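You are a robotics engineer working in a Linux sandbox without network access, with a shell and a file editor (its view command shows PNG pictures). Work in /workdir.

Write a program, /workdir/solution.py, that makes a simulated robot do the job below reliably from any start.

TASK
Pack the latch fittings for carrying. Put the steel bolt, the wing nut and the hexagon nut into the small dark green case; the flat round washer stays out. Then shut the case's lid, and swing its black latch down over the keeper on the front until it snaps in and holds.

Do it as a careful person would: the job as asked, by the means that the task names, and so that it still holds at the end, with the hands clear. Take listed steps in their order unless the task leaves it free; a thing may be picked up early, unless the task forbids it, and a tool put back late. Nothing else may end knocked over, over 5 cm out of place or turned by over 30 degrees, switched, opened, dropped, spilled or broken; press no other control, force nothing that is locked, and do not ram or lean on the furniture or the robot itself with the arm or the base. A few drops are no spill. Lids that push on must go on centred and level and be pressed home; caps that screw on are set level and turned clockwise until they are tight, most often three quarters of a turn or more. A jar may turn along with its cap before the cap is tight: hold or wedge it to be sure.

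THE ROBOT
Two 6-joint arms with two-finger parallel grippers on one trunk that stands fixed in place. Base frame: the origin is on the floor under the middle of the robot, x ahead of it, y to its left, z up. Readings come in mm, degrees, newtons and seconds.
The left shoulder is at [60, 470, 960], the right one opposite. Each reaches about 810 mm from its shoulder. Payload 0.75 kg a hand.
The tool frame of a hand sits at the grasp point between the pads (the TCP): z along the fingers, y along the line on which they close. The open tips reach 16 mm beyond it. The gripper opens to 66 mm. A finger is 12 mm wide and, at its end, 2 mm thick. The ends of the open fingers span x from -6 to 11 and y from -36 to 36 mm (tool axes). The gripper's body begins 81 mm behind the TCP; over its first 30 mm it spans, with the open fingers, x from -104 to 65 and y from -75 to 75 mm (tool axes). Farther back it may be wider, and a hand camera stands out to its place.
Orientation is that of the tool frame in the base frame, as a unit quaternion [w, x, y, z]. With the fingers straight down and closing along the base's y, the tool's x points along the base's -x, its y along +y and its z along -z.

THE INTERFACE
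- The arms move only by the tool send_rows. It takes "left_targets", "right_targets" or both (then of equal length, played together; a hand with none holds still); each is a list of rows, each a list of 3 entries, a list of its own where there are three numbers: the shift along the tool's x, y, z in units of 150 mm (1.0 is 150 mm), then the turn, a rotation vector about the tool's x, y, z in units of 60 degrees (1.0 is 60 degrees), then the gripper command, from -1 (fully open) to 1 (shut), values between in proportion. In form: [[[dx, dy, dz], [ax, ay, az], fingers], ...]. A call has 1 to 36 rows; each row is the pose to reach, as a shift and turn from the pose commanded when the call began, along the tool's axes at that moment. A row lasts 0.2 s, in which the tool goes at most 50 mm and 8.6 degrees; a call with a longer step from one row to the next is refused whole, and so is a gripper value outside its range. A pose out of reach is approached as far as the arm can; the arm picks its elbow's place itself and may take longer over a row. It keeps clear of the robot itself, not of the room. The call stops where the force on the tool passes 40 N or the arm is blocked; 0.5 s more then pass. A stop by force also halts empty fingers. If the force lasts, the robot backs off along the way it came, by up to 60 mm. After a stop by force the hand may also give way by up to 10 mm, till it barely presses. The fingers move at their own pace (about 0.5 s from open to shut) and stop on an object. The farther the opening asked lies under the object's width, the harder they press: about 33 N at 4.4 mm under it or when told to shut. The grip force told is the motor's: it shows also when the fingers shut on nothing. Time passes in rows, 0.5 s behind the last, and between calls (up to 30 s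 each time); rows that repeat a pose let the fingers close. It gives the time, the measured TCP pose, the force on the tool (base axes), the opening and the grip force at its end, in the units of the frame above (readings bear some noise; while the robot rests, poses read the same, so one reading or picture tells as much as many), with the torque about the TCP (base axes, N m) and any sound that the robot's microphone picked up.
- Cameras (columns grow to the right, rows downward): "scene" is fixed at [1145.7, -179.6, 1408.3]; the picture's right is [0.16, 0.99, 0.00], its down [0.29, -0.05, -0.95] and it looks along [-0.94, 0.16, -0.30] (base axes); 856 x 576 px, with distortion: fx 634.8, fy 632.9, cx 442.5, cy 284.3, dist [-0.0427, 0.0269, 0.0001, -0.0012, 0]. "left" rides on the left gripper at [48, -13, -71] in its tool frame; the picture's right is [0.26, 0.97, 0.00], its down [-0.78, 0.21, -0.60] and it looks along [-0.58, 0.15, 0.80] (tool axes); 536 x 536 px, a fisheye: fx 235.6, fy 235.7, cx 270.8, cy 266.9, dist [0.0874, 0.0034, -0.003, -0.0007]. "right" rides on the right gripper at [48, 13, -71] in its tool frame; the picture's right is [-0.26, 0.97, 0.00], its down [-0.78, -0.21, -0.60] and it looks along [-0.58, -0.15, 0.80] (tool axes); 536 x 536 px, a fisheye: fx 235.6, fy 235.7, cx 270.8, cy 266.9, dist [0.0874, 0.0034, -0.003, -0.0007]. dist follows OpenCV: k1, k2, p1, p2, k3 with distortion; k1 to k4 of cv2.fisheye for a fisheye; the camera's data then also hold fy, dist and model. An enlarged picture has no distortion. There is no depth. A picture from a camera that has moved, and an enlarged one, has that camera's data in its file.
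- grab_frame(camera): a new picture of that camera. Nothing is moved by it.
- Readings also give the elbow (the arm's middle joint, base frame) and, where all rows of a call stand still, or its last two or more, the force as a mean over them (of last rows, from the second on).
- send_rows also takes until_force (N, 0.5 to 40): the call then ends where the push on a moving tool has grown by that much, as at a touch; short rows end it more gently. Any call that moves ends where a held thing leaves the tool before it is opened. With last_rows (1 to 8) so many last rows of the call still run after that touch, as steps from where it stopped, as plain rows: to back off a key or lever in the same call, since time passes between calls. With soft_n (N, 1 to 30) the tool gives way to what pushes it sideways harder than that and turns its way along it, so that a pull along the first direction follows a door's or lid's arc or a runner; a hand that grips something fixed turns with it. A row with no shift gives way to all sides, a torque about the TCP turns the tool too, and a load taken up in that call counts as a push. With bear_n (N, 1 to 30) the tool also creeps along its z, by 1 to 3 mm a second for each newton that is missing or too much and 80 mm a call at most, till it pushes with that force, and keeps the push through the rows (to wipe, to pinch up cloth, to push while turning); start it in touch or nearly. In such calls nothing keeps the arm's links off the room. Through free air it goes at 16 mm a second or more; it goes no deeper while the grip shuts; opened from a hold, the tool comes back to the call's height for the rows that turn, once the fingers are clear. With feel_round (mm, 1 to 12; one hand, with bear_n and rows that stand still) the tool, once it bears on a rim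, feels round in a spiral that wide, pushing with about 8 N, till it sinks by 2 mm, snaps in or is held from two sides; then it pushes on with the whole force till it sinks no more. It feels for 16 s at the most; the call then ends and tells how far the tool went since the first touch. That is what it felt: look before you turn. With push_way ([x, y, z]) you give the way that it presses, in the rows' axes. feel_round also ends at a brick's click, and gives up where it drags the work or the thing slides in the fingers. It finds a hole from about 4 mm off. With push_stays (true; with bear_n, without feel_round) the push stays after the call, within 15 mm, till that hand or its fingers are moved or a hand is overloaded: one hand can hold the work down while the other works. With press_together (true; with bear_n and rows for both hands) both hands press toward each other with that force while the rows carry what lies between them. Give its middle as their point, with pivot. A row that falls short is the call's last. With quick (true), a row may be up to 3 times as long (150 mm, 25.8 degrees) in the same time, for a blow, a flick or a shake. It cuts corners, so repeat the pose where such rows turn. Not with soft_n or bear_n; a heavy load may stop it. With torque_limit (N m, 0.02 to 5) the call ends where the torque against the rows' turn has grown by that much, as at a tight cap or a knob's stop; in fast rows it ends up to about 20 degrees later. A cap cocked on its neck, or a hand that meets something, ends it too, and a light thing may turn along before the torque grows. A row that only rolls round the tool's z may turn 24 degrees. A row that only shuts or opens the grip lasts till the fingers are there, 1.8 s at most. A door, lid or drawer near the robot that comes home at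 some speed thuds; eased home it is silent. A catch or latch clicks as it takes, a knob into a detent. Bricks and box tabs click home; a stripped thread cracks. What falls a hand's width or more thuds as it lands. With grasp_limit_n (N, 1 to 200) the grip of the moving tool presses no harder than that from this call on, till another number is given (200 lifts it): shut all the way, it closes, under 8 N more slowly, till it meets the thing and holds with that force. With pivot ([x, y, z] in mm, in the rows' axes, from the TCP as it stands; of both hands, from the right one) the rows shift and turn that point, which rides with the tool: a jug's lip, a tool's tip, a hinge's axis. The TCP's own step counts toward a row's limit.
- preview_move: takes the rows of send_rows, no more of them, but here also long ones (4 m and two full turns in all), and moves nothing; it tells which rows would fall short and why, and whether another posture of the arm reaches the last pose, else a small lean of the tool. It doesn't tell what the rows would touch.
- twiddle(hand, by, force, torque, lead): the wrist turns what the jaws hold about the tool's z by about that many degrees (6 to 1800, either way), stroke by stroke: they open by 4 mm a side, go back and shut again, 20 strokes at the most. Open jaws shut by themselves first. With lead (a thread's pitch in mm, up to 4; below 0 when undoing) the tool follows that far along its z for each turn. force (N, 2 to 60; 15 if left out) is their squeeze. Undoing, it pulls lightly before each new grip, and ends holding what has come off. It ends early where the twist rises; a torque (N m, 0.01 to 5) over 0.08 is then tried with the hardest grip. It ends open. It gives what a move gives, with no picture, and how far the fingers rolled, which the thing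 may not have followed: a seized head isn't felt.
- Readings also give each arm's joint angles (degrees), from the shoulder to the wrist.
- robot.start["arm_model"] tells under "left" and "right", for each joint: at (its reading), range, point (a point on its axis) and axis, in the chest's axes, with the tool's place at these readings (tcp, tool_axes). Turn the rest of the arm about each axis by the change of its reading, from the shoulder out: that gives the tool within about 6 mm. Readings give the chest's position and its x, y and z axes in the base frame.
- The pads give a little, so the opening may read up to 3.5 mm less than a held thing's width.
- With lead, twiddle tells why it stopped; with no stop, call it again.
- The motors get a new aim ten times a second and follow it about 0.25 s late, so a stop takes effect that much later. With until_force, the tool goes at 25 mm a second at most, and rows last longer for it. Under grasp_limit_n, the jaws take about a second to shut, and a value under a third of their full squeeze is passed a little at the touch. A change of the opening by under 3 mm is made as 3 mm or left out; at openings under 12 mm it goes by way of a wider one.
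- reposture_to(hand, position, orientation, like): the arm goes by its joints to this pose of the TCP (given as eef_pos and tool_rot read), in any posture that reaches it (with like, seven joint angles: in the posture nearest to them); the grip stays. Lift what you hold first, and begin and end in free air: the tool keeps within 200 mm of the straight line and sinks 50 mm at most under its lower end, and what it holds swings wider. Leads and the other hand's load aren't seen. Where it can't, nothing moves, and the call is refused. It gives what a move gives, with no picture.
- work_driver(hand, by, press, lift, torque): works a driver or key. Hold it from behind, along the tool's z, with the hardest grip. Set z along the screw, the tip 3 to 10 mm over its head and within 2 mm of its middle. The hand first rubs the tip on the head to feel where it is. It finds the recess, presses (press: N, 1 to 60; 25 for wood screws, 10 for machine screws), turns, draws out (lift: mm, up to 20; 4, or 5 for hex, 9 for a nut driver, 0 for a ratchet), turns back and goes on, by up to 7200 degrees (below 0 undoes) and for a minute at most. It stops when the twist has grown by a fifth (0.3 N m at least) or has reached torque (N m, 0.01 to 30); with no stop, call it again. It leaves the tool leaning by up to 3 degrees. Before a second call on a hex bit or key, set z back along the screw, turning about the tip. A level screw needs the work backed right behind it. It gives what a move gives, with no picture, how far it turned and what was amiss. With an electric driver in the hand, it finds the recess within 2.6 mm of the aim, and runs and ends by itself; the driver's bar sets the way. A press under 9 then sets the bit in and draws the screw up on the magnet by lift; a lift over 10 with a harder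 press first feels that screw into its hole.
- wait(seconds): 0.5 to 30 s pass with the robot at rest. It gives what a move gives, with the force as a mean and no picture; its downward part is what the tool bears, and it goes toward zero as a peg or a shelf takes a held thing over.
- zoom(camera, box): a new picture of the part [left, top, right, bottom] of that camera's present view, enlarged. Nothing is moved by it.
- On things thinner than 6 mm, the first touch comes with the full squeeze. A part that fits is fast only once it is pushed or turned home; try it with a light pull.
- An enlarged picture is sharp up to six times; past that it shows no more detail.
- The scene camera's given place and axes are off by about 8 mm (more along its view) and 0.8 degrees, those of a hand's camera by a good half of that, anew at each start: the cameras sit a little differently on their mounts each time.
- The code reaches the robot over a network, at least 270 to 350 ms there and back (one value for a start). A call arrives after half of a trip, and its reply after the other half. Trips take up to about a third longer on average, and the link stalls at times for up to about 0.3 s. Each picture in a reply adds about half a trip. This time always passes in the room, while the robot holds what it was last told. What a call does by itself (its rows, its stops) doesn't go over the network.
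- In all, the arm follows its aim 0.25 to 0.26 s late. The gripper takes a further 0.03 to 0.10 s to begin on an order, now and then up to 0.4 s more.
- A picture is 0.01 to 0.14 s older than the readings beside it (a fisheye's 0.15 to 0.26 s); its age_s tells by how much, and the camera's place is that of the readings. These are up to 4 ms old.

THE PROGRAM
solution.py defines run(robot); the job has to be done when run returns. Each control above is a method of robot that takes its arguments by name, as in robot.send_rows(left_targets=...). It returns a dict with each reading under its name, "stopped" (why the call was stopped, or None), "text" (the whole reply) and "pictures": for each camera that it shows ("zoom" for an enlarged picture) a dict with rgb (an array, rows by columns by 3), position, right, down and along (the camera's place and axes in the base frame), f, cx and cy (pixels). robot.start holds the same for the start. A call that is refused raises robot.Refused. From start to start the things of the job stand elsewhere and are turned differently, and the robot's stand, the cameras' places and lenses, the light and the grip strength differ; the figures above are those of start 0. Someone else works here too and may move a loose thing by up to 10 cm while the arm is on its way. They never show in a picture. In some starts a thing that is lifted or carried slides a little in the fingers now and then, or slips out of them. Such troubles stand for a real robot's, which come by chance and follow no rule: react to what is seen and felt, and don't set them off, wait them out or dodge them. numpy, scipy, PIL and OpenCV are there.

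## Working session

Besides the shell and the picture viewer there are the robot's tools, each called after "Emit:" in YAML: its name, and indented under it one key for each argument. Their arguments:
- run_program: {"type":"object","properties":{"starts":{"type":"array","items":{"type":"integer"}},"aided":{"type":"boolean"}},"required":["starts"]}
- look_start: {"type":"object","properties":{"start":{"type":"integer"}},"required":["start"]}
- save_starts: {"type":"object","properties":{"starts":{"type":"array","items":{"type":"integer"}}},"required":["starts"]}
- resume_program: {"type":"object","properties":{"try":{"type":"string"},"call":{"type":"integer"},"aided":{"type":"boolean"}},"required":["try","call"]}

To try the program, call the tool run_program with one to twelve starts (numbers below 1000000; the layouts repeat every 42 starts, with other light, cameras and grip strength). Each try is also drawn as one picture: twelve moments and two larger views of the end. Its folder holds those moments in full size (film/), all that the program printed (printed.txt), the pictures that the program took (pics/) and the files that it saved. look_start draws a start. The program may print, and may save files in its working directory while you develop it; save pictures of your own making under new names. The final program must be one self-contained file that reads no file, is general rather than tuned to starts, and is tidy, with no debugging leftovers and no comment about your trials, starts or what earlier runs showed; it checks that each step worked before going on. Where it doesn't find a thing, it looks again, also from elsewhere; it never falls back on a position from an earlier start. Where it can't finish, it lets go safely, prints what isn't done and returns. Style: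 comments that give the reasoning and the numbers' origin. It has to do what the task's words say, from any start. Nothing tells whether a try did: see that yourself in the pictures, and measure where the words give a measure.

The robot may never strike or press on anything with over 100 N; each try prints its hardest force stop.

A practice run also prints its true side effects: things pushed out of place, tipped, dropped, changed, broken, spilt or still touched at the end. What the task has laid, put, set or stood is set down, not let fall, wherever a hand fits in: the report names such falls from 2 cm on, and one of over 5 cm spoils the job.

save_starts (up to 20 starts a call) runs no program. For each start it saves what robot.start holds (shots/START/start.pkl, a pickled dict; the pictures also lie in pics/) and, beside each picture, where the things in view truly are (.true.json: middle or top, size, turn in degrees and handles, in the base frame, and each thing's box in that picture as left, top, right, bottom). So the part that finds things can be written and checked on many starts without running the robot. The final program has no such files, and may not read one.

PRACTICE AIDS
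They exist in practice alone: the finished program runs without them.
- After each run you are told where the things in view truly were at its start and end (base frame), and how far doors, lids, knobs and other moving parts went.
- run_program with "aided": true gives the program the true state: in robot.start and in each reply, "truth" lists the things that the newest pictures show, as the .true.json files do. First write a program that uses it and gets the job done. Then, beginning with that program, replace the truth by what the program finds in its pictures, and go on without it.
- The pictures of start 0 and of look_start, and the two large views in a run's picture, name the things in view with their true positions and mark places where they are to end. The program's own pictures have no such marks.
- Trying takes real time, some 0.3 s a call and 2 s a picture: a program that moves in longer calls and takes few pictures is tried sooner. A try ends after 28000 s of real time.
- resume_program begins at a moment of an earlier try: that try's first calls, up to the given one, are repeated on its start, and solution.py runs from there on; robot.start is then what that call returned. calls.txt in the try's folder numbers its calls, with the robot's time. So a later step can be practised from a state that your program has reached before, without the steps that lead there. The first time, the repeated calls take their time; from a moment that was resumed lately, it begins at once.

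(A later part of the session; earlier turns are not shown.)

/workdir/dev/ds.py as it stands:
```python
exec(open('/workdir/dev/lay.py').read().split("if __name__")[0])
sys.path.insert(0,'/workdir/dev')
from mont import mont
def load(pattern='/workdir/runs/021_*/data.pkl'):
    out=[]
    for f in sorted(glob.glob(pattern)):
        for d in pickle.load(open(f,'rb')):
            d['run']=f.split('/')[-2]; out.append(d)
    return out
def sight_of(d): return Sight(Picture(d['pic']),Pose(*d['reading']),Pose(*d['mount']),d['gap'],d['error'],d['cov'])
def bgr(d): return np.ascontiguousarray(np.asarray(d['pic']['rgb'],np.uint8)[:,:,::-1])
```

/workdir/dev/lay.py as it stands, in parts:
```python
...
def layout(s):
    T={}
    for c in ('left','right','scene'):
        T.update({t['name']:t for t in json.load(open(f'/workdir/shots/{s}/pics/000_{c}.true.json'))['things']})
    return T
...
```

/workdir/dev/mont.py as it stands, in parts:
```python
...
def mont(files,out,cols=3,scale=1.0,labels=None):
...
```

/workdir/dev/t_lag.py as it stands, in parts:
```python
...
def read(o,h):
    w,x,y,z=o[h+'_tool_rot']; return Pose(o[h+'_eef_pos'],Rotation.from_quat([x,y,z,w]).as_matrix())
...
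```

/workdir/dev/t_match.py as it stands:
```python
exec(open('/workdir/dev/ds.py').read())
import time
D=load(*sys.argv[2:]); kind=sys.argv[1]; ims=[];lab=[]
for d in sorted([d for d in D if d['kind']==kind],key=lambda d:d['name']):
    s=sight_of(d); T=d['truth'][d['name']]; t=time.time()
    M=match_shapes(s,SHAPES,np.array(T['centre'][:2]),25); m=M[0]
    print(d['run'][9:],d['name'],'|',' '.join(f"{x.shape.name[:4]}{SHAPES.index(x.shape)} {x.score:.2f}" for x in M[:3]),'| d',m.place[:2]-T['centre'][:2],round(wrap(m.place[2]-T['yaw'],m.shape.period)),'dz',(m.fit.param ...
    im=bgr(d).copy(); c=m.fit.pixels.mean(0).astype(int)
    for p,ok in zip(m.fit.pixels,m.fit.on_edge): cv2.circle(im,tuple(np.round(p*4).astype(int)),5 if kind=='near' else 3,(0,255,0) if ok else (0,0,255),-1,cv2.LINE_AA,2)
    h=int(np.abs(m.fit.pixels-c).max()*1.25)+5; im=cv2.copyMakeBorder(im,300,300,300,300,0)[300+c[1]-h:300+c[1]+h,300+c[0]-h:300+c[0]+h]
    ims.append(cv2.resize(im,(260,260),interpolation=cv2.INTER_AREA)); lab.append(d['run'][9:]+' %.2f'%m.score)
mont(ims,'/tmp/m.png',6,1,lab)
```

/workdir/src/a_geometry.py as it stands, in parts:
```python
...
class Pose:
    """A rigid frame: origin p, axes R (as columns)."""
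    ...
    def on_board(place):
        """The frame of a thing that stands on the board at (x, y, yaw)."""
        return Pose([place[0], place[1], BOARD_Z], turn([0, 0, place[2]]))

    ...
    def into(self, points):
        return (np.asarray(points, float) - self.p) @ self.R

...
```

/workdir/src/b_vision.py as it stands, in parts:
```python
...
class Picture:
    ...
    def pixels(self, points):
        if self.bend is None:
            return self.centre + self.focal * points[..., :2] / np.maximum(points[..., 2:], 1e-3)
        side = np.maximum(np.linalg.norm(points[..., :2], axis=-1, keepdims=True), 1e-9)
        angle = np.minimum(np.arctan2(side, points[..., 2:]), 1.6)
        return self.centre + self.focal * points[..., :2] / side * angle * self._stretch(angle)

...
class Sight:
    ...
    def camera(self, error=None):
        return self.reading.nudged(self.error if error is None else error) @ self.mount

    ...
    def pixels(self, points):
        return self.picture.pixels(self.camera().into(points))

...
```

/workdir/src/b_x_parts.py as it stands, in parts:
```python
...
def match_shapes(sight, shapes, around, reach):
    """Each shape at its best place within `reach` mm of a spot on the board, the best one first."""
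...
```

```bash
cd /workdir && cat src/c_room.py src/d_robot.py
```

```text
# ---------------------------------------------------------------------------
# Keeping clear: the hand as points, the things on the board as blocks
# ---------------------------------------------------------------------------

def skin(corners, step):
    """Points over the faces of a solid with eight corners, ordered as box() gives them."""
    corners = np.reshape(corners, (2, 2, 2, 3))
    lengths = [np.linalg.norm(np.diff(corners, axis=k), axis=-1).max() for k in range(3)]
    at = grid(*[np.linspace(0, 1, int(np.ceil(length / step)) + 1) for length in lengths])
    at = at[np.any((at == 0) | (at == 1), 1)]
    return np.einsum("ni,nj,nk,ijkd->nd", *[np.c_[1 - at[:, k], at[:, k]] for k in range(3)], corners)


# The gripper behind its fingers (tool frame), measured on pictures and checked against the data sheet.
HAND_BODY = np.concatenate([skin(box(*sides), 12) for sides in (
    (-25, 25, -76, 76, -100, -65), (-35, 35, -76, 76, -108, -100),      # the fingers' rail and its plate
    (35, 66, -25, 25, -92, -68), (-104, -35, -23, 23, -135, -85),       # the two cameras
    (-35, 25, -28, 28, -225, -108))])                                   # the wrist
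FINGER_SKIN = np.concatenate([skin([(x, y, z) for z, x0, x1, y0, y1 in pair for x in (x0, x1) for y in (y0, y1)], step)
                              for pair, step in zip(zip(FINGER, FINGER[1:]), (4, 7, 10))])


def hand_points(gap):
    finger = FINGER_SKIN + [0, gap / 2, 0]
    return np.concatenate([finger, finger * [1, -1, 1], HAND_BODY])


def block_distance(points, sides, radius=0.0):
    """How far points lie outside a block (x from, x to, y from, ...) with rounded edges; negative inside."""
    beyond = np.maximum(np.array(sides[0::2]) - points, points - np.array(sides[1::2])) + radius
    return np.linalg.norm(np.maximum(beyond, 0), axis=-1) + np.minimum(beyond.max(-1), 0) - radius


CAVITY = (-47, 56, -66, 66, FLOOR_Z, 500)


class Room:
    """What stands on the board: the case with its lid and latch, and other blocks as (frame, sides)."""

    def __init__(self, case, lid, latch, blocks=()):
        self.case = case
        self.blocks = [(case @ lid_frame(lid), (-56, 66, -75, 75, RIM_Z, LID_TOP_Z), 8)]
        if latch is not None:
            self.blocks.append((case @ latch_frame(lid, latch), (-71, -57, -16, 16, 43, 90), 0))
        self.blocks += [(frame, sides, 0) for frame, sides in blocks]

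    def distance(self, points):
        local = self.case.into(points)
        tray = np.maximum(block_distance(local, (-57, 65, -77.6, 77.6, -50, RIM_Z + 7), 7), local[..., 2] - RIM_Z)
        nearest = [np.maximum(tray, -block_distance(local, CAVITY, 8)),
                   block_distance(local, (-65, -50, -63, 63, 64, RIM_Z)),       # the keeper
                   block_distance(local, (65, 73, -64, 64, 72, 80))]            # the hinge
        return np.min(nearest + [block_distance(frame.into(points), *block) for frame, *block in self.blocks], axis=0)

    def slack(self, pose, points):
        """The least room round these tool points. The farther from the fingertips, the less surely
        their place is known (about 3 degrees), and only the tips may come down to the board."""
        placed, back = pose.out(points), np.linalg.norm(points - TIP * [1, 0, 1], axis=1)
        over_board = np.where(points[:, 2] < -20, placed[:, 2] - BOARD_Z, np.inf)
        return float((np.minimum(self.distance(placed), over_board) - 0.05 * back).min())


DOWN = np.diag([-1.0, 1.0, -1.0])


def pointing(azimuth, tilt, roll=0.0):
    """A tool orientation: fingers leaning out of straight down by `tilt`, toward `azimuth`."""
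    return turn([0, 0, azimuth]) @ turn([0, -tilt, 0]) @ DOWN @ turn([0, 0, roll])


def at_tip(point, R):
    """The tool's pose with the middle of its fingertips at this point."""
    return Pose(np.asarray(point, float) - R @ TIP, R)


def bearing(hand, point):
    x, y = np.asarray(point[:2]) - SHOULDER[hand][:2]
    return np.degrees(np.arctan2(y, x))


def freedom(hand, pose):
    """How well the arm reaches a pose: the least margin (mm or degrees) to its stretched length,
    to the ends of its joints and to the straight wrist, where the forearm would have to spin."""
    q, spare = inverse(hand, pose)
    return min(spare, q[1] + 80, 165 - q[2], 160 - abs(q[3]), 2 * (q[4] - 8), 133 - q[4], 175 - abs(q[5]))


def eased(count):
    return (1 - np.cos(np.linspace(0, np.pi, count + 1)[1:])) / 2


def joint_path(hand, stations, stride):
    """Poses along straight lines in joint space, which keep the wrist off its ends, with steps of at
    most `stride` mm and 7 degrees (a row may have 50 mm and 8.6 degrees)."""
    path = []
    angles = [inverse(hand, pose)[0] for pose in stations]
    for start, end in zip(angles, angles[1:]):
        count = 2
        while True:
            leg = [forward(hand, start + share * (end - start))[0] for share in np.r_[0, eased(count)]]
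            steps = np.array([a.twist_to(b) for a, b in zip(leg, leg[1:])])
            excess = max(np.linalg.norm(steps[:, :3], axis=1).max() / stride, np.linalg.norm(steps[:, 3:], axis=1).max() / 7)
            if excess <= 1:
                break
            count = int(count * excess) + 1
        path += leg[1:]
    return path


def drawn_back(hand, pose, rise):
    """A pose higher up, pulled toward the shoulder as far as the reach demands."""
    inward = -turn([0, 0, bearing(hand, pose.p)])[:, 0]
    for back in range(0, 300, 15):
        raised = pose.shifted(rise * UP + back * inward)
        if inverse(hand, raised)[1] > 10:
            break
    return raised


def route(hand, start, goal, points, room):
    """Stations from start to goal: the plainest way that keeps clear, else the clearest one."""
    wanted = min(20, room.slack(start, points) - 3, room.slack(goal, points) - 3)
    leaves, arrives = ([[], [pose.shifted(-70 * pose.R[:, 2])]] + [[drawn_back(hand, pose, rise)] for rise in (50, 110, 190)]
                       + [[pose.shifted(-90 * pose.R[:, 2]), drawn_back(hand, pose.shifted(-90 * pose.R[:, 2]), 130)]]
                       for pose in (start, goal))
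    ways = [[start, *leave, *arrive[::-1], goal] for leave in leaves for arrive in arrives
            if all(freedom(hand, pose) > 0 for pose in leave + arrive)]
    ways.sort(key=lambda way: sum(np.linalg.norm(a.p - b.p) + 30 for a, b in zip(way, way[1:])))
    best = (-np.inf, ways[0])
    for way in ways:
        slack = min(room.slack(pose, points) for pose in joint_path(hand, way, 25))
        if slack >= wanted:
            return way
        best = max(best, (slack, way), key=lambda entry: entry[0])
    return best[1]


# ---------------------------------------------------------------------------
# The robot: what is believed about its errors, and how its arms are moved
# ---------------------------------------------------------------------------

class Belief:
    """A Kalman filter for the case's place and for the error in each arm's readings.

    An arm's error is taken as fixed offsets of its joints plus a remainder at the tool, which drifts
    as the arm moves. State: the case (x, y, yaw), then per arm 6 offsets and 6 for the remainder.
    """
    FIRST = {"left": 3, "right": 15}

    def __init__(self):
        arm = [0.7, 1.2, 1.2, 2, 2, 3] + [4, 4, 4, 0.6, 0.6, 0.6]      # gives the stated 2 to 6 degrees
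        self.mean = np.r_[450.0, 0, 0, np.zeros(24)]
        self.covariance = np.diag(np.r_[300, 300, 30, arm, arm] ** 2.0)

    @property
    def case(self):
        return Pose.on_board(self.mean[:3])

    def selector(self, hand, reading):
        """The map from the state to this reading's error (6) and the case's place (3)."""
        first, H = self.FIRST[hand], np.zeros((9, len(self.mean)))
        H[:6, first:first + 6] = joint_jacobian(hand, inverse(hand, reading)[0])
        H[:6, first + 6:first + 12] = np.eye(6)
        H[6:, :3] = np.eye(3)
        return H

    def error(self, hand, reading):
        return self.selector(hand, reading)[:6] @ self.mean

    def drift(self, hand, twist):
        # Between looks 250 mm apart the remainder changes by about 3 mm and half a degree.
        share = min(1.0, 0.05 + np.linalg.norm(twist * [1, 1, 1, 3, 3, 3]) / 250)
        index = self.FIRST[hand] + 6 + np.arange(6)
        self.covariance[index, index] += share * np.array([3, 3, 3, 0.5, 0.5, 0.5]) ** 2

    def loosen_case(self, shift, yaw):
        self.covariance[[0, 1, 2], [0, 1, 2]] += np.array([shift, shift, yaw], float) ** 2

    def absorb(self, H, mean, covariance):
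        """Takes over a fit that began from this belief's prior for H @ state."""
        prior = H @ self.covariance @ H.T
        gain = self.covariance @ H.T @ np.linalg.inv(prior)
        self.mean = self.mean + gain @ (mean - H @ self.mean)
        self.covariance = self.covariance - gain @ (prior - covariance) @ gain.T
        self.covariance = (self.covariance + self.covariance.T) / 2


class Link:
    """The connection to the robot; it keeps the newest readings."""

    def __init__(self, robot):
        self.robot, self.readings = robot, robot.start

    def send_rows(self, **arguments):
        self.readings = self.robot.send_rows(**arguments)
        return self.readings


def dead_band(q):
    """The least and most by which the joints' commands can lead them (degrees) before they slip.
    Measured in free air; the shoulder's band is widest, and grows with the weight that it holds out."""
    out = 306 * np.sin(np.radians(q[1] + 11.3)) + 300 * np.sin(np.radians(q[1] + q[2]))
    return (np.array([-0.15, -0.2 - 0.0038 * out, -0.3, -0.15, -0.45, -0.1]),
            np.array([0.15, 1.05 - 0.0025 * out, 0.4, 0.15, 0.1, 0.1]))


class Arm:
    """One arm. Poses given to it are true poses; it allows for the believed error of its readings
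    and for the friction in its soft joints. Moves return why they ended early, or None."""
    JOINT_ENDS = np.array([[-170, -100, 27, -172, -100, -173], [170, 68, 175, 172, 125, 173]])

    def __init__(self, link, belief, hand):
        self.link, self.belief, self.hand = link, belief, hand
        self.side = 1 if hand == "left" else -1
        self.command = self.home = self.last_look = self.reading
        self.command_known = True
        self.mount = self.reading.inverse() @ Picture(link.robot.start["pictures"][hand]).told
        self.opening = FULL_GAP

    @property
    def reading(self):
        w, x, y, z = self.link.readings[self.hand + "_tool_rot"]
        return Pose(self.link.readings[self.hand + "_eef_pos"], Rotation.from_quat([x, y, z, w]).as_matrix())

    @property
    def pose(self):
        return self.reading.nudged(self.belief.error(self.hand, self.reading))

    @property
    def gap(self):
        return self.link.readings[self.hand + "_finger_gap"]

    def angles(self, pose):
        return inverse(self.hand, pose)[0]

    def aim(self, pose):
        """The reading at which the tool truly has this pose."""
        aim = pose
        for _ in range(2):
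            aim = pose.nudged(-self.belief.error(self.hand, aim))
        return aim

    def row(self, command):
        step = self.command.inverse() @ command
        return [(step.p / 150).tolist(), (turn_between(np.eye(3), step.R) / 60).tolist(), 1 - 2 * self.opening / FULL_GAP]

    def play(self, commands, **options):
        """Sends commanded poses as rows, split to stay within 50 mm and 8.6 degrees a row and 36 rows a call."""
        queue = []
        for start, end in zip([self.command] + commands, commands):
            twist = start.twist_to(end)
            parts = int(max(np.linalg.norm(twist[:3]) / 47, np.linalg.norm(twist[3:]) / 8)) + 1
            queue += [start.nudged(twist * (i + 1) / parts) for i in range(parts)]
        while queue:
            # A rotation vector folds over at half a turn, so a call ends before that.
            near = [np.linalg.norm(turn_between(self.command.R, pose.R)) < 150 for pose in queue[:36]]
            count = near.index(False) if False in near else len(near)
            reply = self.link.send_rows(**{self.hand + "_targets": [self.row(pose) for pose in queue[:count]]}, **options)
            why = reply["stopped"] or ("out of reach" if "out of reach" in reply["text"] else None)
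            if why:
                self.command, self.command_known = self.reading, False
                return why
            self.command, queue = queue[count - 1], queue[count:]
        return None

    def follow(self, aims, rest=0, **options):
        """Leads the readings through these poses: where a joint turns back, its command is taken
        briskly across the dead band. A lead found beyond the band is kept for a short way."""
        last = self.angles(self.reading)
        lead = self.angles(self.command) - last
        excess = lead - np.clip(lead, *dead_band(last))
        commands = []
        for q in map(self.angles, aims):
            excess *= np.exp(-np.abs(q - last) / 10)
            low, high = dead_band(q)
            lead = np.clip(lead + 8 * (q - last), low + np.minimum(excess, 0), high + np.maximum(excess, 0))
            commands.append(forward(self.hand, np.clip(q + lead, *self.JOINT_ENDS))[0])
            last = q
        self.lead = lead
        return self.play(commands + commands[-1:] * rest, **options)

    def glide(self, pose, speed=60, rest=1, **options):
        """A straight move with a soft start and end; `speed` is its mean in mm/s."""
        start = self.reading
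        twist = start.twist_to(self.aim(pose))
        count = int(np.ceil(max(np.linalg.norm(twist[:3]) / (0.2 * speed), np.linalg.norm(twist[3:]) / 4, 1)))
        return self.follow([start.nudged(share * twist) for share in eased(count)], rest, **options)

    def settle(self, pose, tolerance=2.0):
        """Takes up what the joints have trailed."""
        for _ in range(3):
            if np.linalg.norm(self.pose.out(TIP) - pose.out(TIP)) < tolerance or self.glide(pose):
                break

    def travel(self, goal, room, load=np.zeros((0, 3)), stride=42):
        """A move through free air round what stands on the board; `load` gives a held thing's points."""
        for _ in range(3):      # with the arm stretched, friction alone can read as a force that stops it
            points = np.concatenate([hand_points(self.gap), hand_points(self.opening), load])
            stations = route(self.hand, self.pose, goal, points, room)
            why = self.follow(joint_path(self.hand, [self.reading] + [self.aim(pose) for pose in stations[1:]], stride), 1)
            if not why:
                break
        if not why and not self.command_known:      # after a free move the joints trail by what the model says
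            self.command, self.command_known = forward(self.hand, self.angles(self.reading) + self.lead)[0], True
        return why

    def set_opening(self, opening, **options):
        self.opening = float(np.clip(opening, 0, FULL_GAP))
        self.play([self.command] * 3, **options)

    def sight(self, data):
        self.belief.drift(self.hand, self.last_look.twist_to(self.reading))
        self.last_look = self.reading
        H = self.belief.selector(self.hand, self.reading)[:6]
        return Sight(Picture(data), self.reading, self.mount, self.gap, H @ self.belief.mean, H @ self.belief.covariance @ H.T)

    def look(self):
        return self.sight(self.link.robot.grab_frame(camera=self.hand)["pictures"][self.hand])
```

```bash
cd /workdir && cat dev/devlog.py dev/exp13.py dev/lay.py dev/build.sh dev/mont.py
```

```text
import pickle, time
np.set_printoptions(linewidth=200, suppress=True, precision=1)
class Rec:
    """dev only: records calls"""
    def __init__(s, robot):
        s.r=robot; s.start=robot.start; s.Refused=robot.Refused; s.log=[('start',{},robot.start)]; s.truth=robot.start.get('truth',[])
    def __getattr__(s, name):
        def call(**kw):
            o=getattr(s.r,name)(**kw); s.log.append((name,kw,o)); s.truth=o.get('truth') or s.truth
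            return o
        return call
    def save(s): pickle.dump(s.log,open('log.pkl','wb'))
    def T(s,n):
        m=[t for t in s.truth if t['name']==n]; return m[0] if m else {}
    def state(s):
        c=s.T('small case'); return f"case {c.get('centre')} yaw {c.get('yaw')} tilt {c.get('tilt')} lid {s.T('small case lid').get('now')} latch {s.T('small case latch').get('now')}"
def extra(o):
    known=('clock','left_','right_','chest','left joints','right joints')
    return [l for l in o['text'].split('\n') if not l.startswith(known)]
azimuth=bearing
def see_case(arm,lid=105,search=False):
    s=arm.look(); B=arm.belief; H=B.selector(arm.hand,arm.reading); y=H@B.mean
    f=fit_case(s,lid,y,H@B.covariance@H.T,search)
    print('see',arm.hand,f.found,f.seen,(f.params-y),B.mean[:3])
    if f.found>60 and f.share>.5: B.absorb(H,f.params,f.covariance)
def prepare(arm,c):
    sg=arm.side; room=Room(Pose.on_board([c[0],c[1],0]),105,80)
    p=[min(c[0]-130,330),sg*max(sg*c[1]+170,120),1050]; arm.travel(Pose(p,pointing(azimuth(arm.hand,p),10)),room)
    s=arm.look(); f=fit_mount(s.picture,arm.mount,arm.gap); print('mount',f.params,f.share); arm.mount=arm.mount.nudged(f.params)
    p=[c[0]-120,c[1]+sg*200,1130]; arm.travel(Pose(p,pointing(azimuth(arm.hand,p),45)),room); see_case(arm,search=True)
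def resumed(robot):
    r=Rec(robot); r.start=dict(robot.start); r.start['pictures']={}
    for h in ('left','right','scene'): r.start['pictures'].update(r.grab_frame(camera=h)['pictures'])
    return r
def run(robot):
    robot=Rec(robot); link=Link(robot); B=Belief(); data=[]
    known={}
    def note(): known.update({t['name']:t for t in robot.truth})
    note()
    c=known['small case']['centre']
    def keep(A,kind,pic,name=None):
        s=A.sight(pic); note(); data.append(dict(kind=kind,hand=A.hand,pic=pic,reading=(s.reading.p,s.reading.R),mount=(s.mount.p,s.mount.R),gap=A.gap,error=s.error,cov=s.covariance,case=B.mean[:3].copy(),name=name,truth=dict(known))); return s
    def look(A,kind): return keep(A,kind,robot.grab_frame(camera=A.hand)['pictures'][A.hand])
    def zoom(A,s,n,kind):
        p=np.array(known[n]['centre']); u=s.pixels(p); h=max(45,45*236/np.linalg.norm(p-s.camera().p))
        if not s.picture.shows(u,10): return
        try: keep(A,kind,robot.zoom(camera=A.hand,box=[int(u[0]-h),int(u[1]-h),int(u[0]+h),int(u[1]+h)])['pictures']['zoom'],n)
        except robot.Refused as e: print('refused',u,h,e)
    for hand in ('right','left'):
        A=Arm(link,B,hand); sg=A.side; room=Room(Pose.on_board([c[0],c[1],0]),105,80)
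        p=[min(c[0]-130,330),sg*max(sg*c[1]+170,120),1050]; A.travel(Pose(p,pointing(bearing(hand,p),10)),room)
        s=A.look(); f=fit_mount(s.picture,A.mount,A.gap); A.mount=A.mount.nudged(f.params)
        p=[320,sg*260,1200]; A.travel(at_tip(p,pointing(bearing(hand,p),24)),room); see_case(A,search=True)
        s=look(A,'survey'); mine=[n for n in ('bolt','nut','wing nut','washer') if n in known and sg*(known[n]['centre'][1]-c[1])>0]
        for n in mine: zoom(A,s,n,'far')
        for n in mine:
            p=np.array(known[n]['centre']); room=Room(B.case,105,80); rng=np.random.default_rng(int(abs(p[0]*7+p[1])))
            roll=rng.uniform(-70,70)
            for t in (5,15,25,35,45):
                R=pointing(bearing(hand,p),t,roll); G=at_tip(p-50*R[:,2],R)
                if freedom(hand,at_tip(p,R))>30 and freedom(hand,G)>20: break
            if room.slack(G,hand_points(66))<8 or freedom(hand,G)<10: continue
            A.travel(G,room); s=look(A,'near look'); zoom(A,s,n,'near')
        A.travel(A.home,room)
    pickle.dump(data,open('data.pkl','wb'))
import sys,pickle,glob,json
exec(''.join(open(f).read() for f in sorted(glob.glob('/workdir/src/*.py'))))
np.set_printoptions(linewidth=200,suppress=True,precision=1)
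def layout(s):
    T={}
    for c in ('left','right','scene'):
        T.update({t['name']:t for t in json.load(open(f'/workdir/shots/{s}/pics/000_{c}.true.json'))['things']})
    return T
def place(t,off=0): return [t['centre'][0],t['centre'][1],wrap(t['yaw']+off)]
if __name__=='__main__':
    for s in range(42):
        T=layout(s); print(s,*[f"{n[:4]} {tuple(int(v) for v in place(T[n],90 if n=='small case' else 0))}" if n in T else n+' -' for n in ('small case','bolt','nut','wing nut','washer')])
#!/bin/sh
cd /workdir && cat src/*.py "$@" > solution.py && python -c "import ast;ast.parse(open('solution.py').read())"
import sys,cv2,numpy as np
def mont(files,out,cols=3,scale=1.0,labels=None):
    ims=[]
    for i,f in enumerate(files):
        im=cv2.imread(f) if isinstance(f,str) else f
        im=cv2.resize(im,None,fx=scale,fy=scale,interpolation=cv2.INTER_AREA if scale<1 else cv2.INTER_CUBIC)
        if labels: cv2.putText(im,str(labels[i]),(5,20),0,0.6,(0,0,255),2)
        ims.append(im)
    h=max(i.shape[0] for i in ims);w=max(i.shape[1] for i in ims)
    rows=(len(ims)+cols-1)//cols
    M=np.zeros((rows*h,cols*w,3),np.uint8)
    for i,im in enumerate(ims):
        M[i//cols*h:i//cols*h+im.shape[0],i%cols*w:i%cols*w+im.shape[1]]=im
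    cv2.imwrite(out,M)
```

```bash
cd /workdir && cat dev/exp6.py dev/exp12.py; ls runs; ls shots | head -3; ls shots/0 shots/0/pics; cat shots/0/pics/*scene*.true.json | head -80
```

```text
def run(robot):
    robot=Rec(robot); link=Link(robot); B=Belief()
    c=robot.T('small case')['centre']; hand='left' if c[1]>-10 else 'right'; sg=1 if hand=='left' else -1
    other='right' if sg>0 else 'left'
    room=lambda lid: Room(B.case,lid,80)
    L=Arm(link,B,hand); O=Arm(link,B,other); prepare(O,c); O.travel(O.home,room(105)); prepare(L,c)
    def rep(t,A=L): print(t,B.case.into(A.pose.out(TIP)),'lead',(A.command.p-A.reading.p).round(),'F',np.round(link.readings[A.hand+'_ft_force']),robot.state(),extra(link.readings),link.readings['stopped'] or '')
    def zs():
        p=Picture(robot.start['pictures']['scene']); u=p.pixels(p.told.into(B.case.out([0,0,130]))); h=p.focal[0]*190/np.linalg.norm(p.told.p-B.case.p)
        robot.zoom(camera='scene',box=[int(u[0]-h),int(u[1]-h),int(u[0]+h),int(u[1]+h)])
    def zh(A,pt,half):
        s=A.look(); u=s.pixels(B.case.out(pt)); robot.zoom(camera=A.hand,box=[int(u[0]-half),int(u[1]-half),int(u[0]+half),int(u[1]+half)])
    def P(a,y):
        ob=np.interp(a,[0,105],[-15,25]); inward=np.interp(a,[0,105],[20,10])
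        z=np.array([0,-sg,0]); x=np.array([-1.,0,0]); R=turn([0,0,sg*inward])@turn([-sg*ob,0,0])@np.array([x,np.cross(z,x),z]).T
        return B.case@lid_frame(a)@at_tip(np.array([-93,0,85])-R[:,2]*y,R)
    print([round(Room(B.case,a,None).slack(P(a,0),hand_points(36))) for a in (105,60,30,0,-4)],[round(freedom(hand,P(a,0))) for a in (105,60,30,0)])
    L.travel(P(105,80),room(105)); see_case(L)
    L.glide(P(105,0)); L.settle(P(105,0)); rep('at')
    L.set_opening(36)
    L.follow([L.aim(P(a,0)) for a in np.r_[np.arange(103,12,-3),np.arange(12,-3.1,-1)]],rest=1); rep('shut')
    L.glide(P(-3,80),50); rep('out'); see_case(L,0)
    pts=hand_points(0)
    for d in (10,0,-10,-20,-30):
        R=pointing(-sg*(90+d),45); x=66
        while room(0).distance((B.case@at_tip([x,-sg*15,70],R)).out(pts)).min()<3 and x<120: x+=1
        if freedom(hand,B.case@at_tip([x+10,-sg*15,70],R))>25: break
    print('backstop',d,x)
    S=lambda dx,up=0: B.case@at_tip(np.array([x+dx,-sg*15,70+up]),R)
    L.opening=0; L.travel(S(10,60),room(0)); see_case(L,0); L.glide(S(8)); L.settle(S(0)); rep('stop'); L.look()
    for az,tilt in ((30,50),(40,50),(45,55),(50,60),(55,65),(60,70)):
        RQ=pointing(sg*az,tilt)
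        if freedom(other,B.case@at_tip([-60,0,50],RQ))>30: break
    print('push',az,tilt)
    def Q(a,off=0):
        f=latch_frame(0,a); n=RQ.T@f.R[:,0]; lead=((pts-TIP)@n).max()
        return B.case@at_tip(f.out([-71-off-lead,0,50]),RQ)
    O.opening=0; O.travel(Q(80,70),room(0)); see_case(O,0); O.glide(Q(80,12)); O.settle(Q(80,12)); rep('above',O); zs()
    O.follow([O.aim(Q(a)) for a in np.arange(80,5,-4)],rest=1); rep('down',O); zs()
    hold=L.pose
    for k in range(14):
        O.play([O.command.shifted(B.case.R[:,0]*2),O.command.shifted(B.case.R[:,0]*4)]); rep('push',O)
        if link.readings['stopped'] or robot.T('small case latch')['now']<1 or link.readings.get('heard'): break
        if k%2: L.glide(hold); rep('     stop')
    O.look(); zs()
    O.glide(Q(0,50),60); rep('back',O); O.look(); zs()
    L.glide(S(15,70),60); rep('free')
    G=B.case@at_tip([-75,sg*70,70],pointing(-sg*90,75,180)); L.opening=66
    G=B.case@at_tip([-72,sg*80,50],pointing(-sg*90,45)); L.travel(G,room(0)); see_case(L,0); zh(L,[-62,0,62],45)
    robot.save()
def run(robot):
    robot=resumed(robot); link=Link(robot); B=Belief(); O=Arm(link,B,'right'); L=Arm(link,B,'left')
    for A in (O,L): A.opening=0; A.command_known=False
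    O.mount=O.mount.nudged(np.array([-3.3,-5.2,-3.1,-0.1,-0.4,0.1])); L.mount=L.mount.nudged(np.array([3.7,-0.9,-2.6,0,-0.2,0.1]))
    B.mean[:3]=[420,45,-3]; B.covariance[:3,:3]=np.diag([100,100,9.])
    room=lambda: Room(B.case,0,6)
    def rep(t): print(t,'P',B.case.into(O.pose.out(TIP)).round(),np.round(link.readings['right_ft_force']),'H',B.case.into(L.pose.out(TIP)).round(),np.round(link.readings['left_ft_force']),robot.state()[5:],extra(link.readings))
    O.glide(O.pose.shifted([-60,0,30])); L.glide(L.pose.shifted([15,0,70]))
    G=lambda p,az,t,roll=0: B.case@at_tip(p,pointing(az,t,roll))
    O.travel(G([-160,-40,90],15,55),room()); see_case(O,0)
    L.travel(G([0,110,170],-80,42),room()); see_case(L,0)
    L.travel(G([85,0,120],-105,50,-90),room()); see_case(L,0); L.glide(G([80,0,62],-105,50,-90)); L.settle(G([72,6,62],-105,50,-90)); rep('over')
    O.travel(G([-100,0,50],15,60),room());see_case(O,0); O.settle(G([-80,4,46],15,60)); rep('before')
    robot.grab_frame(camera='left')
    x=B.case.R[:,0]; y=B.case.R[:,1]; K=np.array([2.8,2.8,4,1.5,2,1.])
    def plan(A,shifts,forces):
        start=A.reading; last=A.angles(start); lead=np.clip(A.angles(A.command)-last,*dead_band(last)); out=[]
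        for sh,F in zip(shifts,forces):
            q=A.angles(start.shifted(sh)); lead=np.clip(lead+8*(q-last),*dead_band(q)); last=q
            tau=np.degrees(joint_jacobian(A.hand,q)[:3]).T@F/1000
            out.append(forward(A.hand,q+lead+tau/K)[0])
        return out
    Fs=np.r_[np.zeros(4),np.arange(1,41)]; shifts=[-y*0.45*(i+1) for i in range(len(Fs))]
    cP=plan(O,shifts,[x*(F+2) for F in Fs]); cH=plan(L,shifts,[(-x-0.2*UP)*F*.9 for F in Fs])
    for k in range(0,len(Fs),4):
        o=link.send_rows(right_targets=[O.row(c) for c in cP[k:k+4]],left_targets=[L.row(c) for c in cH[k:k+4]]); O.command=cP[k+3]; L.command=cH[k+3]
        rep(f'{Fs[k+3]} lead1 {(O.angles(O.command)-O.angles(O.reading))[0]:.1f} {(L.angles(L.command)-L.angles(L.reading))[0]:.1f}')
        if o.get('heard') or o['stopped']: break
    robot.grab_frame(camera='right'); robot.grab_frame(camera='scene')
    robot.save()
002_start1
005_start21
006_start13
006_start26
006_start38
007_start0
008_start17
008_start23
008_start4
009_start23
010_start19
010_start23
011_start19
011_start23
012_start13
012_start23
013_start101
013_start102
013_start103
013_start104
014_start101
014_start102
014_start103
015_start23
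016_start23
017_start23
018_start23
019_start23
020_start23
021_start10
021_start13
021_start22
021_start25
021_start3
021_start32
021_start33
021_start8
0
1
10
shots/0:
pics
start.pkl

shots/0/pics:
000_left.json
000_left.png
000_left.true.json
000_right.json
000_right.png
000_right.true.json
000_scene.json
000_scene.png
000_scene.true.json
{"time_s": 0.0, "things": [{"name": "bolt", "centre": [360.0, 289.0, 930.0], "size": [58.0, 20.0, 17.0], "yaw": 89.0, "tilt": 0, "foot_top_z": [921.0, 938.0], "box": [636, 422, 674, 435]}, {"name": "small case", "centre": [405.0, 66.0, 958.0], "size": [150.0, 130.0, 75.0], "yaw": -84.0, "tilt": 0, "foot_top_z": [921.0, 996.0], "box": [463, 395, 592, 490]}, {"name": "wing nut", "centre": [292.0, -53.0, 931.0], "size": [38.0, 12.0, 19.0], "yaw": 144.0, "tilt": 0, "foot_top_z": [921.0, 940.0], "box": [421, 414, 434, 432]}, {"name": "nut", "centre": [473.0, 324.0, 925.0], "size": [19.0, 16.0, 8.0], "yaw": 71.0, "tilt": 0, "foot_top_z": [921.0, 929.0], "box": [711, 462, 727, 473]}, {"name": "small case lid", "centre": [507.0, 77.0, 1054.0], "handles": [[521.0, 29.0, 1112.0]], "moves": "turns", "axis": [-0.1, 0.99, 0.0], "pivot": [474.0, 73.0, 997.0], "now": 105.0, "shut_open": [0.0, 105.0], "box": [493, 356, 621, 451]}, {"name": "small case latch", "centre": [526.0, 79.0, 1139.0], "handles": [[529.0, 79.0, 1156.0]], "moves": "turns", "axis": [-0.1, 0.99, 0.0], "pivot": [517.0, 78.0, 1120.0], "now": 80.0, "shut_open": [0.0, 80.0], "box": [556, 333, 588, 371]}, {"name": "glue spreader", "centre": [575.0, 655.0, 1021.0], "size": [132.0, 50.0, 1.0], "yaw": -65.0, "tilt": 0, "foot_top_z": [1020.0, 1021.0]}, {"name": "used sanding disc", "centre": [535.0, 505.0, 851.0], "size": [100.0, 100.0, 1.0], "yaw": -90.0, "tilt": 0, "foot_top_z": [851.0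, 852.0], "box": [816, 502, 885, 552]}, {"name": "grinder pad", "centre": [535.0, 505.0, 844.0], "moves": "turns", "axis": [0.0, 0.0, 1.0], "pivot": [535.0, 505.0, 842.0], "now": 0.0, "shut_open": [0.0, 360.0], "box": [815, 514, 884, 555]}, {"name": "cut-off glue bottle", "centre": [575.0, 655.0, 885.0], "size": [88.0, 85.0, 270.0], "yaw": -90.0, "tilt": 0, "foot_top_z": [750.0, 1020.0]}]}
```

```bash
cd /workdir && cat > /tmp/sz.py <<'E'
exec(open('/workdir/dev/lay.py').read().split("if __name__")[0])
import collections
C=collections.defaultdict(collections.Counter)
for s in range(42):
    T=layout(s)
    for n in ('bolt','nut','wing nut','washer','small case'):
        if n in T: C[n][(tuple(T[n]['size']),T[n]['tilt'],tuple(T[n]['foot_top_z']))]+=1
for n in C: print(n,dict(C[n]))
E
python /tmp/sz.py; python dev/lay.py; python dev/t_match.py near
```

```text
bolt {((58.0, 20.0, 17.0), 0, (921.0, 938.0)): 42}
nut {((19.0, 16.0, 8.0), 0, (921.0, 929.0)): 42}
wing nut {((38.0, 12.0, 19.0), 0, (921.0, 940.0)): 42}
small case {((150.0, 130.0, 75.0), 0, (921.0, 996.0)): 42}
washer {((24.0, 24.0, 3.0), 0, (921.0, 924.0)): 12}
0 smal (405, 66, 6) bolt (360, 289, 89) nut (473, 324, 71) wing (292, -53, 144) washer -
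1 smal (475, 56, -8) bolt (405, 249, -127) nut (464, 229, 121) wing (516, -149, -177) washer -
2 smal (446, 53, 1) bolt (381, 296, 17) nut (617, 192, 163) wing (430, -155, -53) washer -
3 smal (472, -43, -1) bolt (421, 170, 46) nut (603, 152, 17) wing (524, -256, 85) wash (500, -210, -90)
4 smal (435, 0, 0) bolt (334, 219, 100) nut (557, 179, 141) wing (370, -228, -48) wash (500, -160, -90)
5 smal (435, 0, 0) bolt (312, 253, 85) nut (566, 186, 56) wing (348, -149, 19) wash (500, -160, -90)
6 smal (421, 49, -8) bolt (398, 203, 134) nut (340, 192, 52) wing (378, -183, -48) washer -
7 smal (401, 11, -5) bolt (463, 167, -129) nut (412, 243, -128) wing (510, -214, -72) washer -
8 smal (488, 61, -1) bolt (398, 199, 74) nut (394, 144, 71) wing (325, -173, 168) washer -
9 smal (342, 99, -4) bolt (326, 267, -37) nut (388, 219, -155) wing (381, -109, -75) washer -
10 smal (351, -39, -5) bolt (321, 223, -148) nut (609, 142, -26) wing (475, -132, 150) wash (500, -210, -90)
11 smal (450, 68, -8) bolt (433, 245, -127) nut (423, 327, -90) wing (531, -142, -133) washer -
12 smal (428, -28, 2) bolt (363, 176, 63) nut (547, 132, -103) wing (536, -125, -83) washer -
13 smal (475, -212, -2) bolt (256, 72, 147) nut (352, 60, -42) wing (242, -279, 27) wash (450, -360, -90)
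14 smal (458, 74, 0) bolt (419, 256, 81) nut (532, 271, -179) wing (355, -145, -136) washer -
15 smal (468, -6, 9) bolt (466, 230, 106) nut (414, 150, 25) wing (382, -240, -121) wash (500, -210, -90)
16 smal (359, 15, 6) bolt (337, 265, 176) nut (547, 170, -71) wing (479, -172, 30) washer -
17 smal (406, 60, 2) bolt (365, 275, -3) nut (495, 201, -74) wing (465, -86, 16) washer -
18 smal (451, 28, -1) bolt (463, 277, -71) nut (522, 283, 97) wing (408, -185, -64) washer -
19 smal (445, -76, 1) bolt (315, 202, 108) nut (617, 157, 174) wing (300, -170, -7) wash (500, -210, -90)
20 smal (451, -17, 2) bolt (391, 220, 55) nut (545, 120, -146) wing (315, -251, 131) wash (500, -210, -90)
21 smal (527, -88, -5) bolt (466, 53, -27) nut (582, 155, 106) wing (349, -224, 122) washer -
22 smal (456, -83, -4) bolt (541, 174, 42) nut (675, 222, -177) wing (639, -202, 122) washer -
23 smal (410, 49, -2) bolt (306, 244, 66) nut (501, 167, 30) wing (501, -112, -122) wash (500, -160, -90)
24 smal (480, 56, -8) bolt (516, 244, -101) nut (575, 203, -160) wing (419, -138, -149) washer -
25 smal (379, -4, 8) bolt (292, 135, -6) nut (366, 163, 111) wing (351, -123, -36) wash (500, -210, -90)
26 smal (515, 81, 4) bolt (396, 312, -3) nut (340, 224, 166) wing (491, -59, 3) washer -
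27 smal (435, 50, 0) bolt (423, 301, -179) nut (537, 186, -176) wing (431, -71, -143) washer -
28 smal (435, 50, 0) bolt (297, 103, 25) nut (436, 234, -50) wing (542, -131, -159) washer -
29 smal (435, 50, 0) bolt (304, 185, -115) nut (416, 267, -82) wing (431, -79, -47) washer -
30 smal (435, 50, 0) bolt (494, 170, 2) nut (576, 329, 158) wing (324, -83, -127) washer -
31 smal (375, 24, -5) bolt (303, 200, -147) nut (488, 116, 175) wing (360, -177, -85) washer -
32 smal (429, 144, 0) bolt (466, 311, 174) nut (545, 152, -140) wing (350, -129, -157) washer -
33 smal (486, 29, 2) bolt (407, 265, -115) nut (580, 217, -179) wing (358, 23, 12) washer -
34 smal (454, 0, -8) bolt (528, 230, 102) nut (544, 111, 122) wing (452, -195, 31) washer -
35 smal (435, 50, 0) bolt (388, 264, -88) nut (630, 212, -16) wing (529, -116, -77) washer -
36 smal (487, 48, -4) bolt (336, 309, 178) nut (400, 323, -141) wing (310, -69, -93) washer -
37 smal (432, -35, 6) bolt (433, 181, -6) nut (600, 122, 176) wing (406, -279, 125) wash (500, -210, -90)
38 smal (492, 83, -9) bolt (326, 214, -55) nut (443, 307, 125) wing (324, -182, 8) washer -
39 smal (397, -68, 9) bolt (324, 105, -115) nut (559, 222, 167) wing (329, -265, -155) wash (500, -210, -90)
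40 smal (447, 42, 4) bolt (398, 194, 82) nut (591, 232, 124) wing (495, -203, -98) washer -
41 smal (396, -57, 3) bolt (312, 235, -8) nut (334, 191, 128) wing (292, -98, -62) washer -
10 bolt | bolt0 0.30 wing2 0.24 nut3 0.19 | d [ 8.9 12.4] 3 dz 2.6 0.6s
22 bolt | bolt0 0.36 nut3 0.23 nut4 0.22 | d [-9.8 -6.6] 2 dz -0.2 0.5s
25 bolt | bolt0 0.33 nut4 0.32 wing1 0.20 | d [-7.4  5.6] 0 dz 1.4 0.5s
3 bolt | nut4 0.45 bolt0 0.36 wing1 0.20 | d [-11.5   2.1] -2 dz 1.6 0.5s
32 bolt | bolt0 0.36 nut4 0.23 wing1 0.21 | d [7.4 7.1] 1 dz -0.8 0.5s
33 bolt | bolt0 0.37 nut4 0.23 wash5 0.17 | d [4.2 6.2] -1 dz -0.6 0.5s
8 bolt | bolt0 0.42 wing2 0.24 nut4 0.21 | d [-1.8 -5.8] 0 dz 0.1 0.5s
10 nut | nut3 0.48 wash5 0.26 nut4 0.25 | d [ 0.1 12.6] 0 dz -7.3 0.5s
22 nut | nut3 0.51 wash5 0.26 nut4 0.20 | d [-6.3  3.1] 3 dz -9.2 0.5s
25 nut | wash5 0.33 nut3 0.30 nut4 0.19 | d [0.4 0.5] 0 dz 4.4 0.5s
3 nut | nut3 0.48 nut4 0.25 wash5 0.23 | d [-5.5 14.1] 1 dz 2.0 0.5s
33 nut | nut3 0.48 wash5 0.28 nut4 0.25 | d [ 0.6 -3.4] 0 dz -12.4 0.5s
8 nut | nut3 0.47 wash5 0.27 wing2 0.23 | d [-0.7 -1.5] 1 dz -5.7 0.5s
10 washer | wash5 0.65 nut3 0.29 wing1 0.18 | d [2.3 6. ] 0 dz -1.9 0.5s
25 washer | wash5 0.53 nut3 0.28 wing2 0.21 | d [1.7 1.7] 0 dz -5.9 0.5s
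3 washer | wash5 0.64 nut3 0.27 nut4 0.20 | d [-0.9 -0.4] 0 dz -3.7 0.5s
32 washer | wash5 0.66 nut4 0.25 nut3 0.19 | d [-2.3 10.8] 0 dz -5.1 0.5s
33 washer | wash5 0.56 nut3 0.26 nut4 0.20 | d [ 2.5 -1.6] 0 dz -5.6 0.6s
8 washer | wash5 0.51 nut3 0.25 nut4 0.21 | d [ 6.2 -6.7] 0 dz -4.7 0.5s
3 wing nut | wing1 0.32 wash5 0.29 nut3 0.27 | d [-1.8 -2.4] 4 dz 1.4 0.5s
32 wing nut | wing1 0.37 nut4 0.27 wash5 0.24 | d [0.1 6.9] -1 dz -1.3 0.5s
33 wing nut | wing1 0.33 nut3 0.28 wash5 0.24 | d [ 4.3 -1.7] 3 dz -1.0 0.5s
8 wing nut | wing1 0.31 wing2 0.29 nut3 0.23 | d [ 3.2 -7.1] -3 dz 0.4 0.5s
```

View /tmp/m.png

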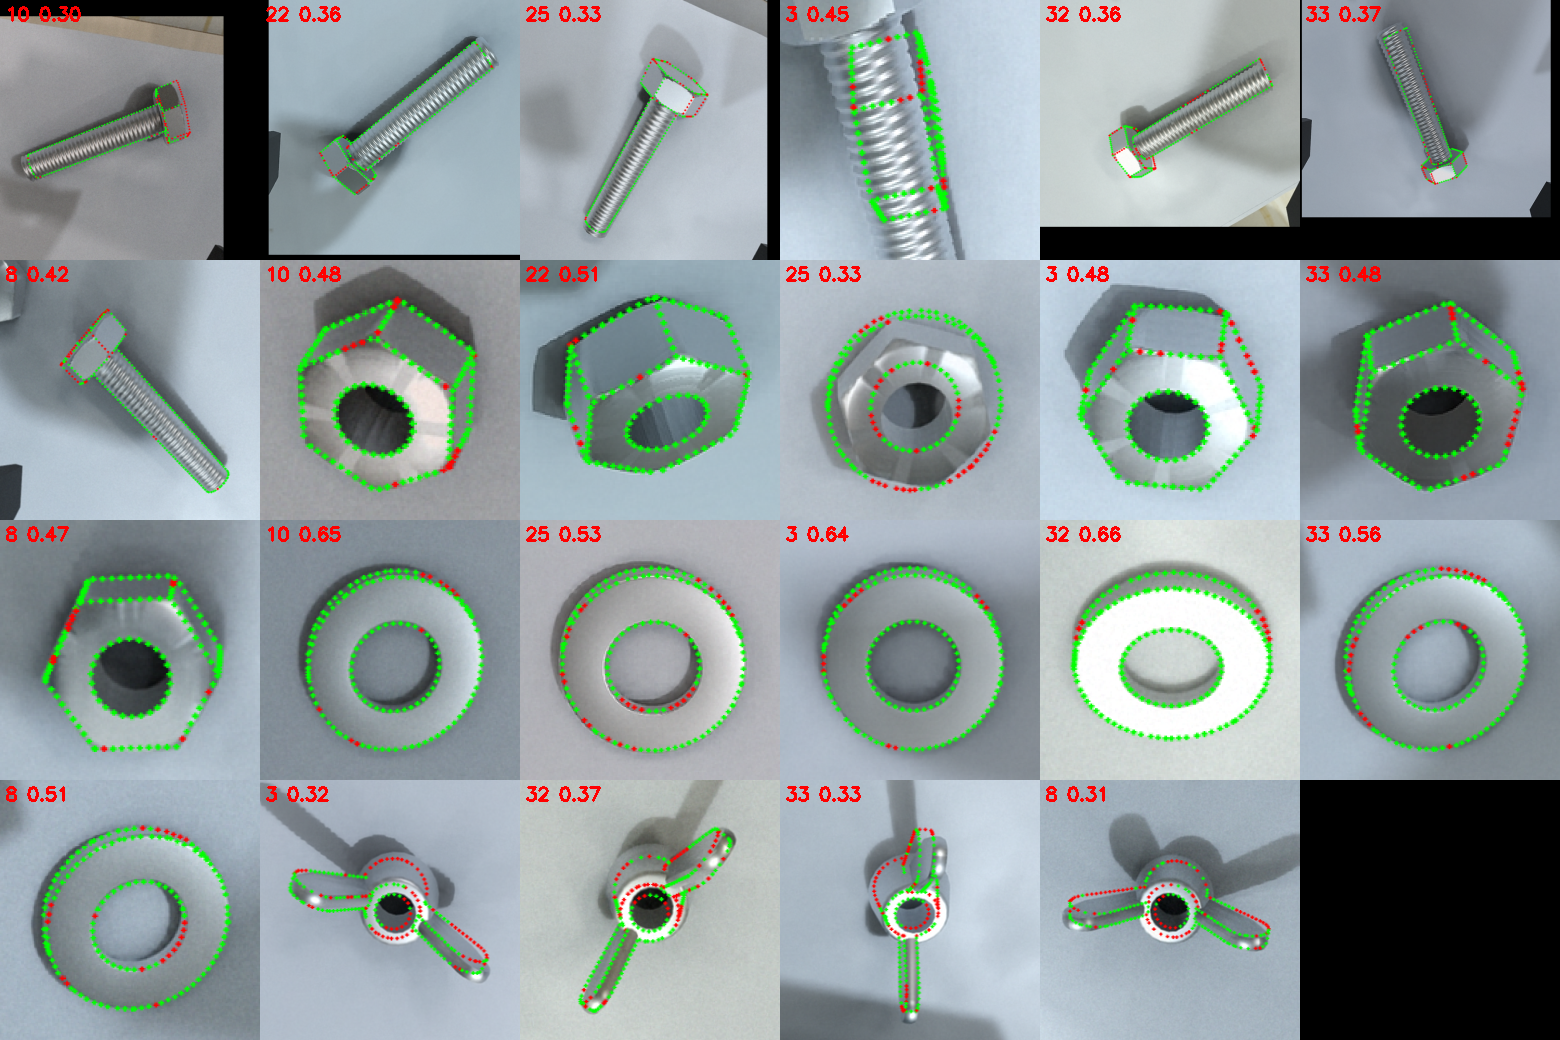

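```bash
cd /workdir && cat > /tmp/v.py <<'E'
exec(open('/workdir/dev/ds.py').read())
D=load(); ims=[];lab=[]
for d in D:
    if d['name']=='wing nut' and d['kind'] in('near','far'):
        s=sight_of(d); T=d['truth'][d['name']]
        m=match_shapes(s,SHAPES[1:2],np.array(T['centre'][:2]),25)[0]
        im=bgr(d).copy(); c=m.fit.pixels.mean(0).astype(int); 
        h=int(np.abs(m.fit.pixels-c).max()*1.3)+5; im=cv2.copyMakeBorder(im,300,300,300,300,0)[300+c[1]-h:300+c[1]+h,300+c[0]-h:300+c[0]+h]
        ims.append(cv2.resize(im,(330,330),interpolation=cv2.INTER_CUBIC)); lab.append(d['run'][9:]+d['kind'])
        print(d['run'],d['kind'],bgr(d).shape,Pose.on_board(m.place).into(s.camera().p))
mont(ims,'/tmp/m.png',4,1,lab)
E
python /tmp/v.py
```

```text
021_start10 far (536, 536, 3) [113.6 256.  335.3]
021_start22 far (536, 536, 3) [150.5 368.7 336. ]
021_start25 far (536, 536, 3) [  1.3 204.5 352. ]
021_start3 far (536, 536, 3) [-91.8 268.3 345.5]
021_start3 near (536, 536, 3) [-18.3  53.9 147.3]
021_start32 far (536, 536, 3) [-154.8 -118.6  348.1]
021_start32 near (536, 536, 3) [-45.4 -36.7 142.1]
021_start33 far (536, 536, 3) [-197.7 -276.7  345.3]
021_start33 near (536, 536, 3) [-78.4 -23.7 135.7]
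021_start8 far (536, 536, 3) [ 62.2 139.4 346.8]
021_start8 near (536, 536, 3) [  6.6  56.2 149.5]
```

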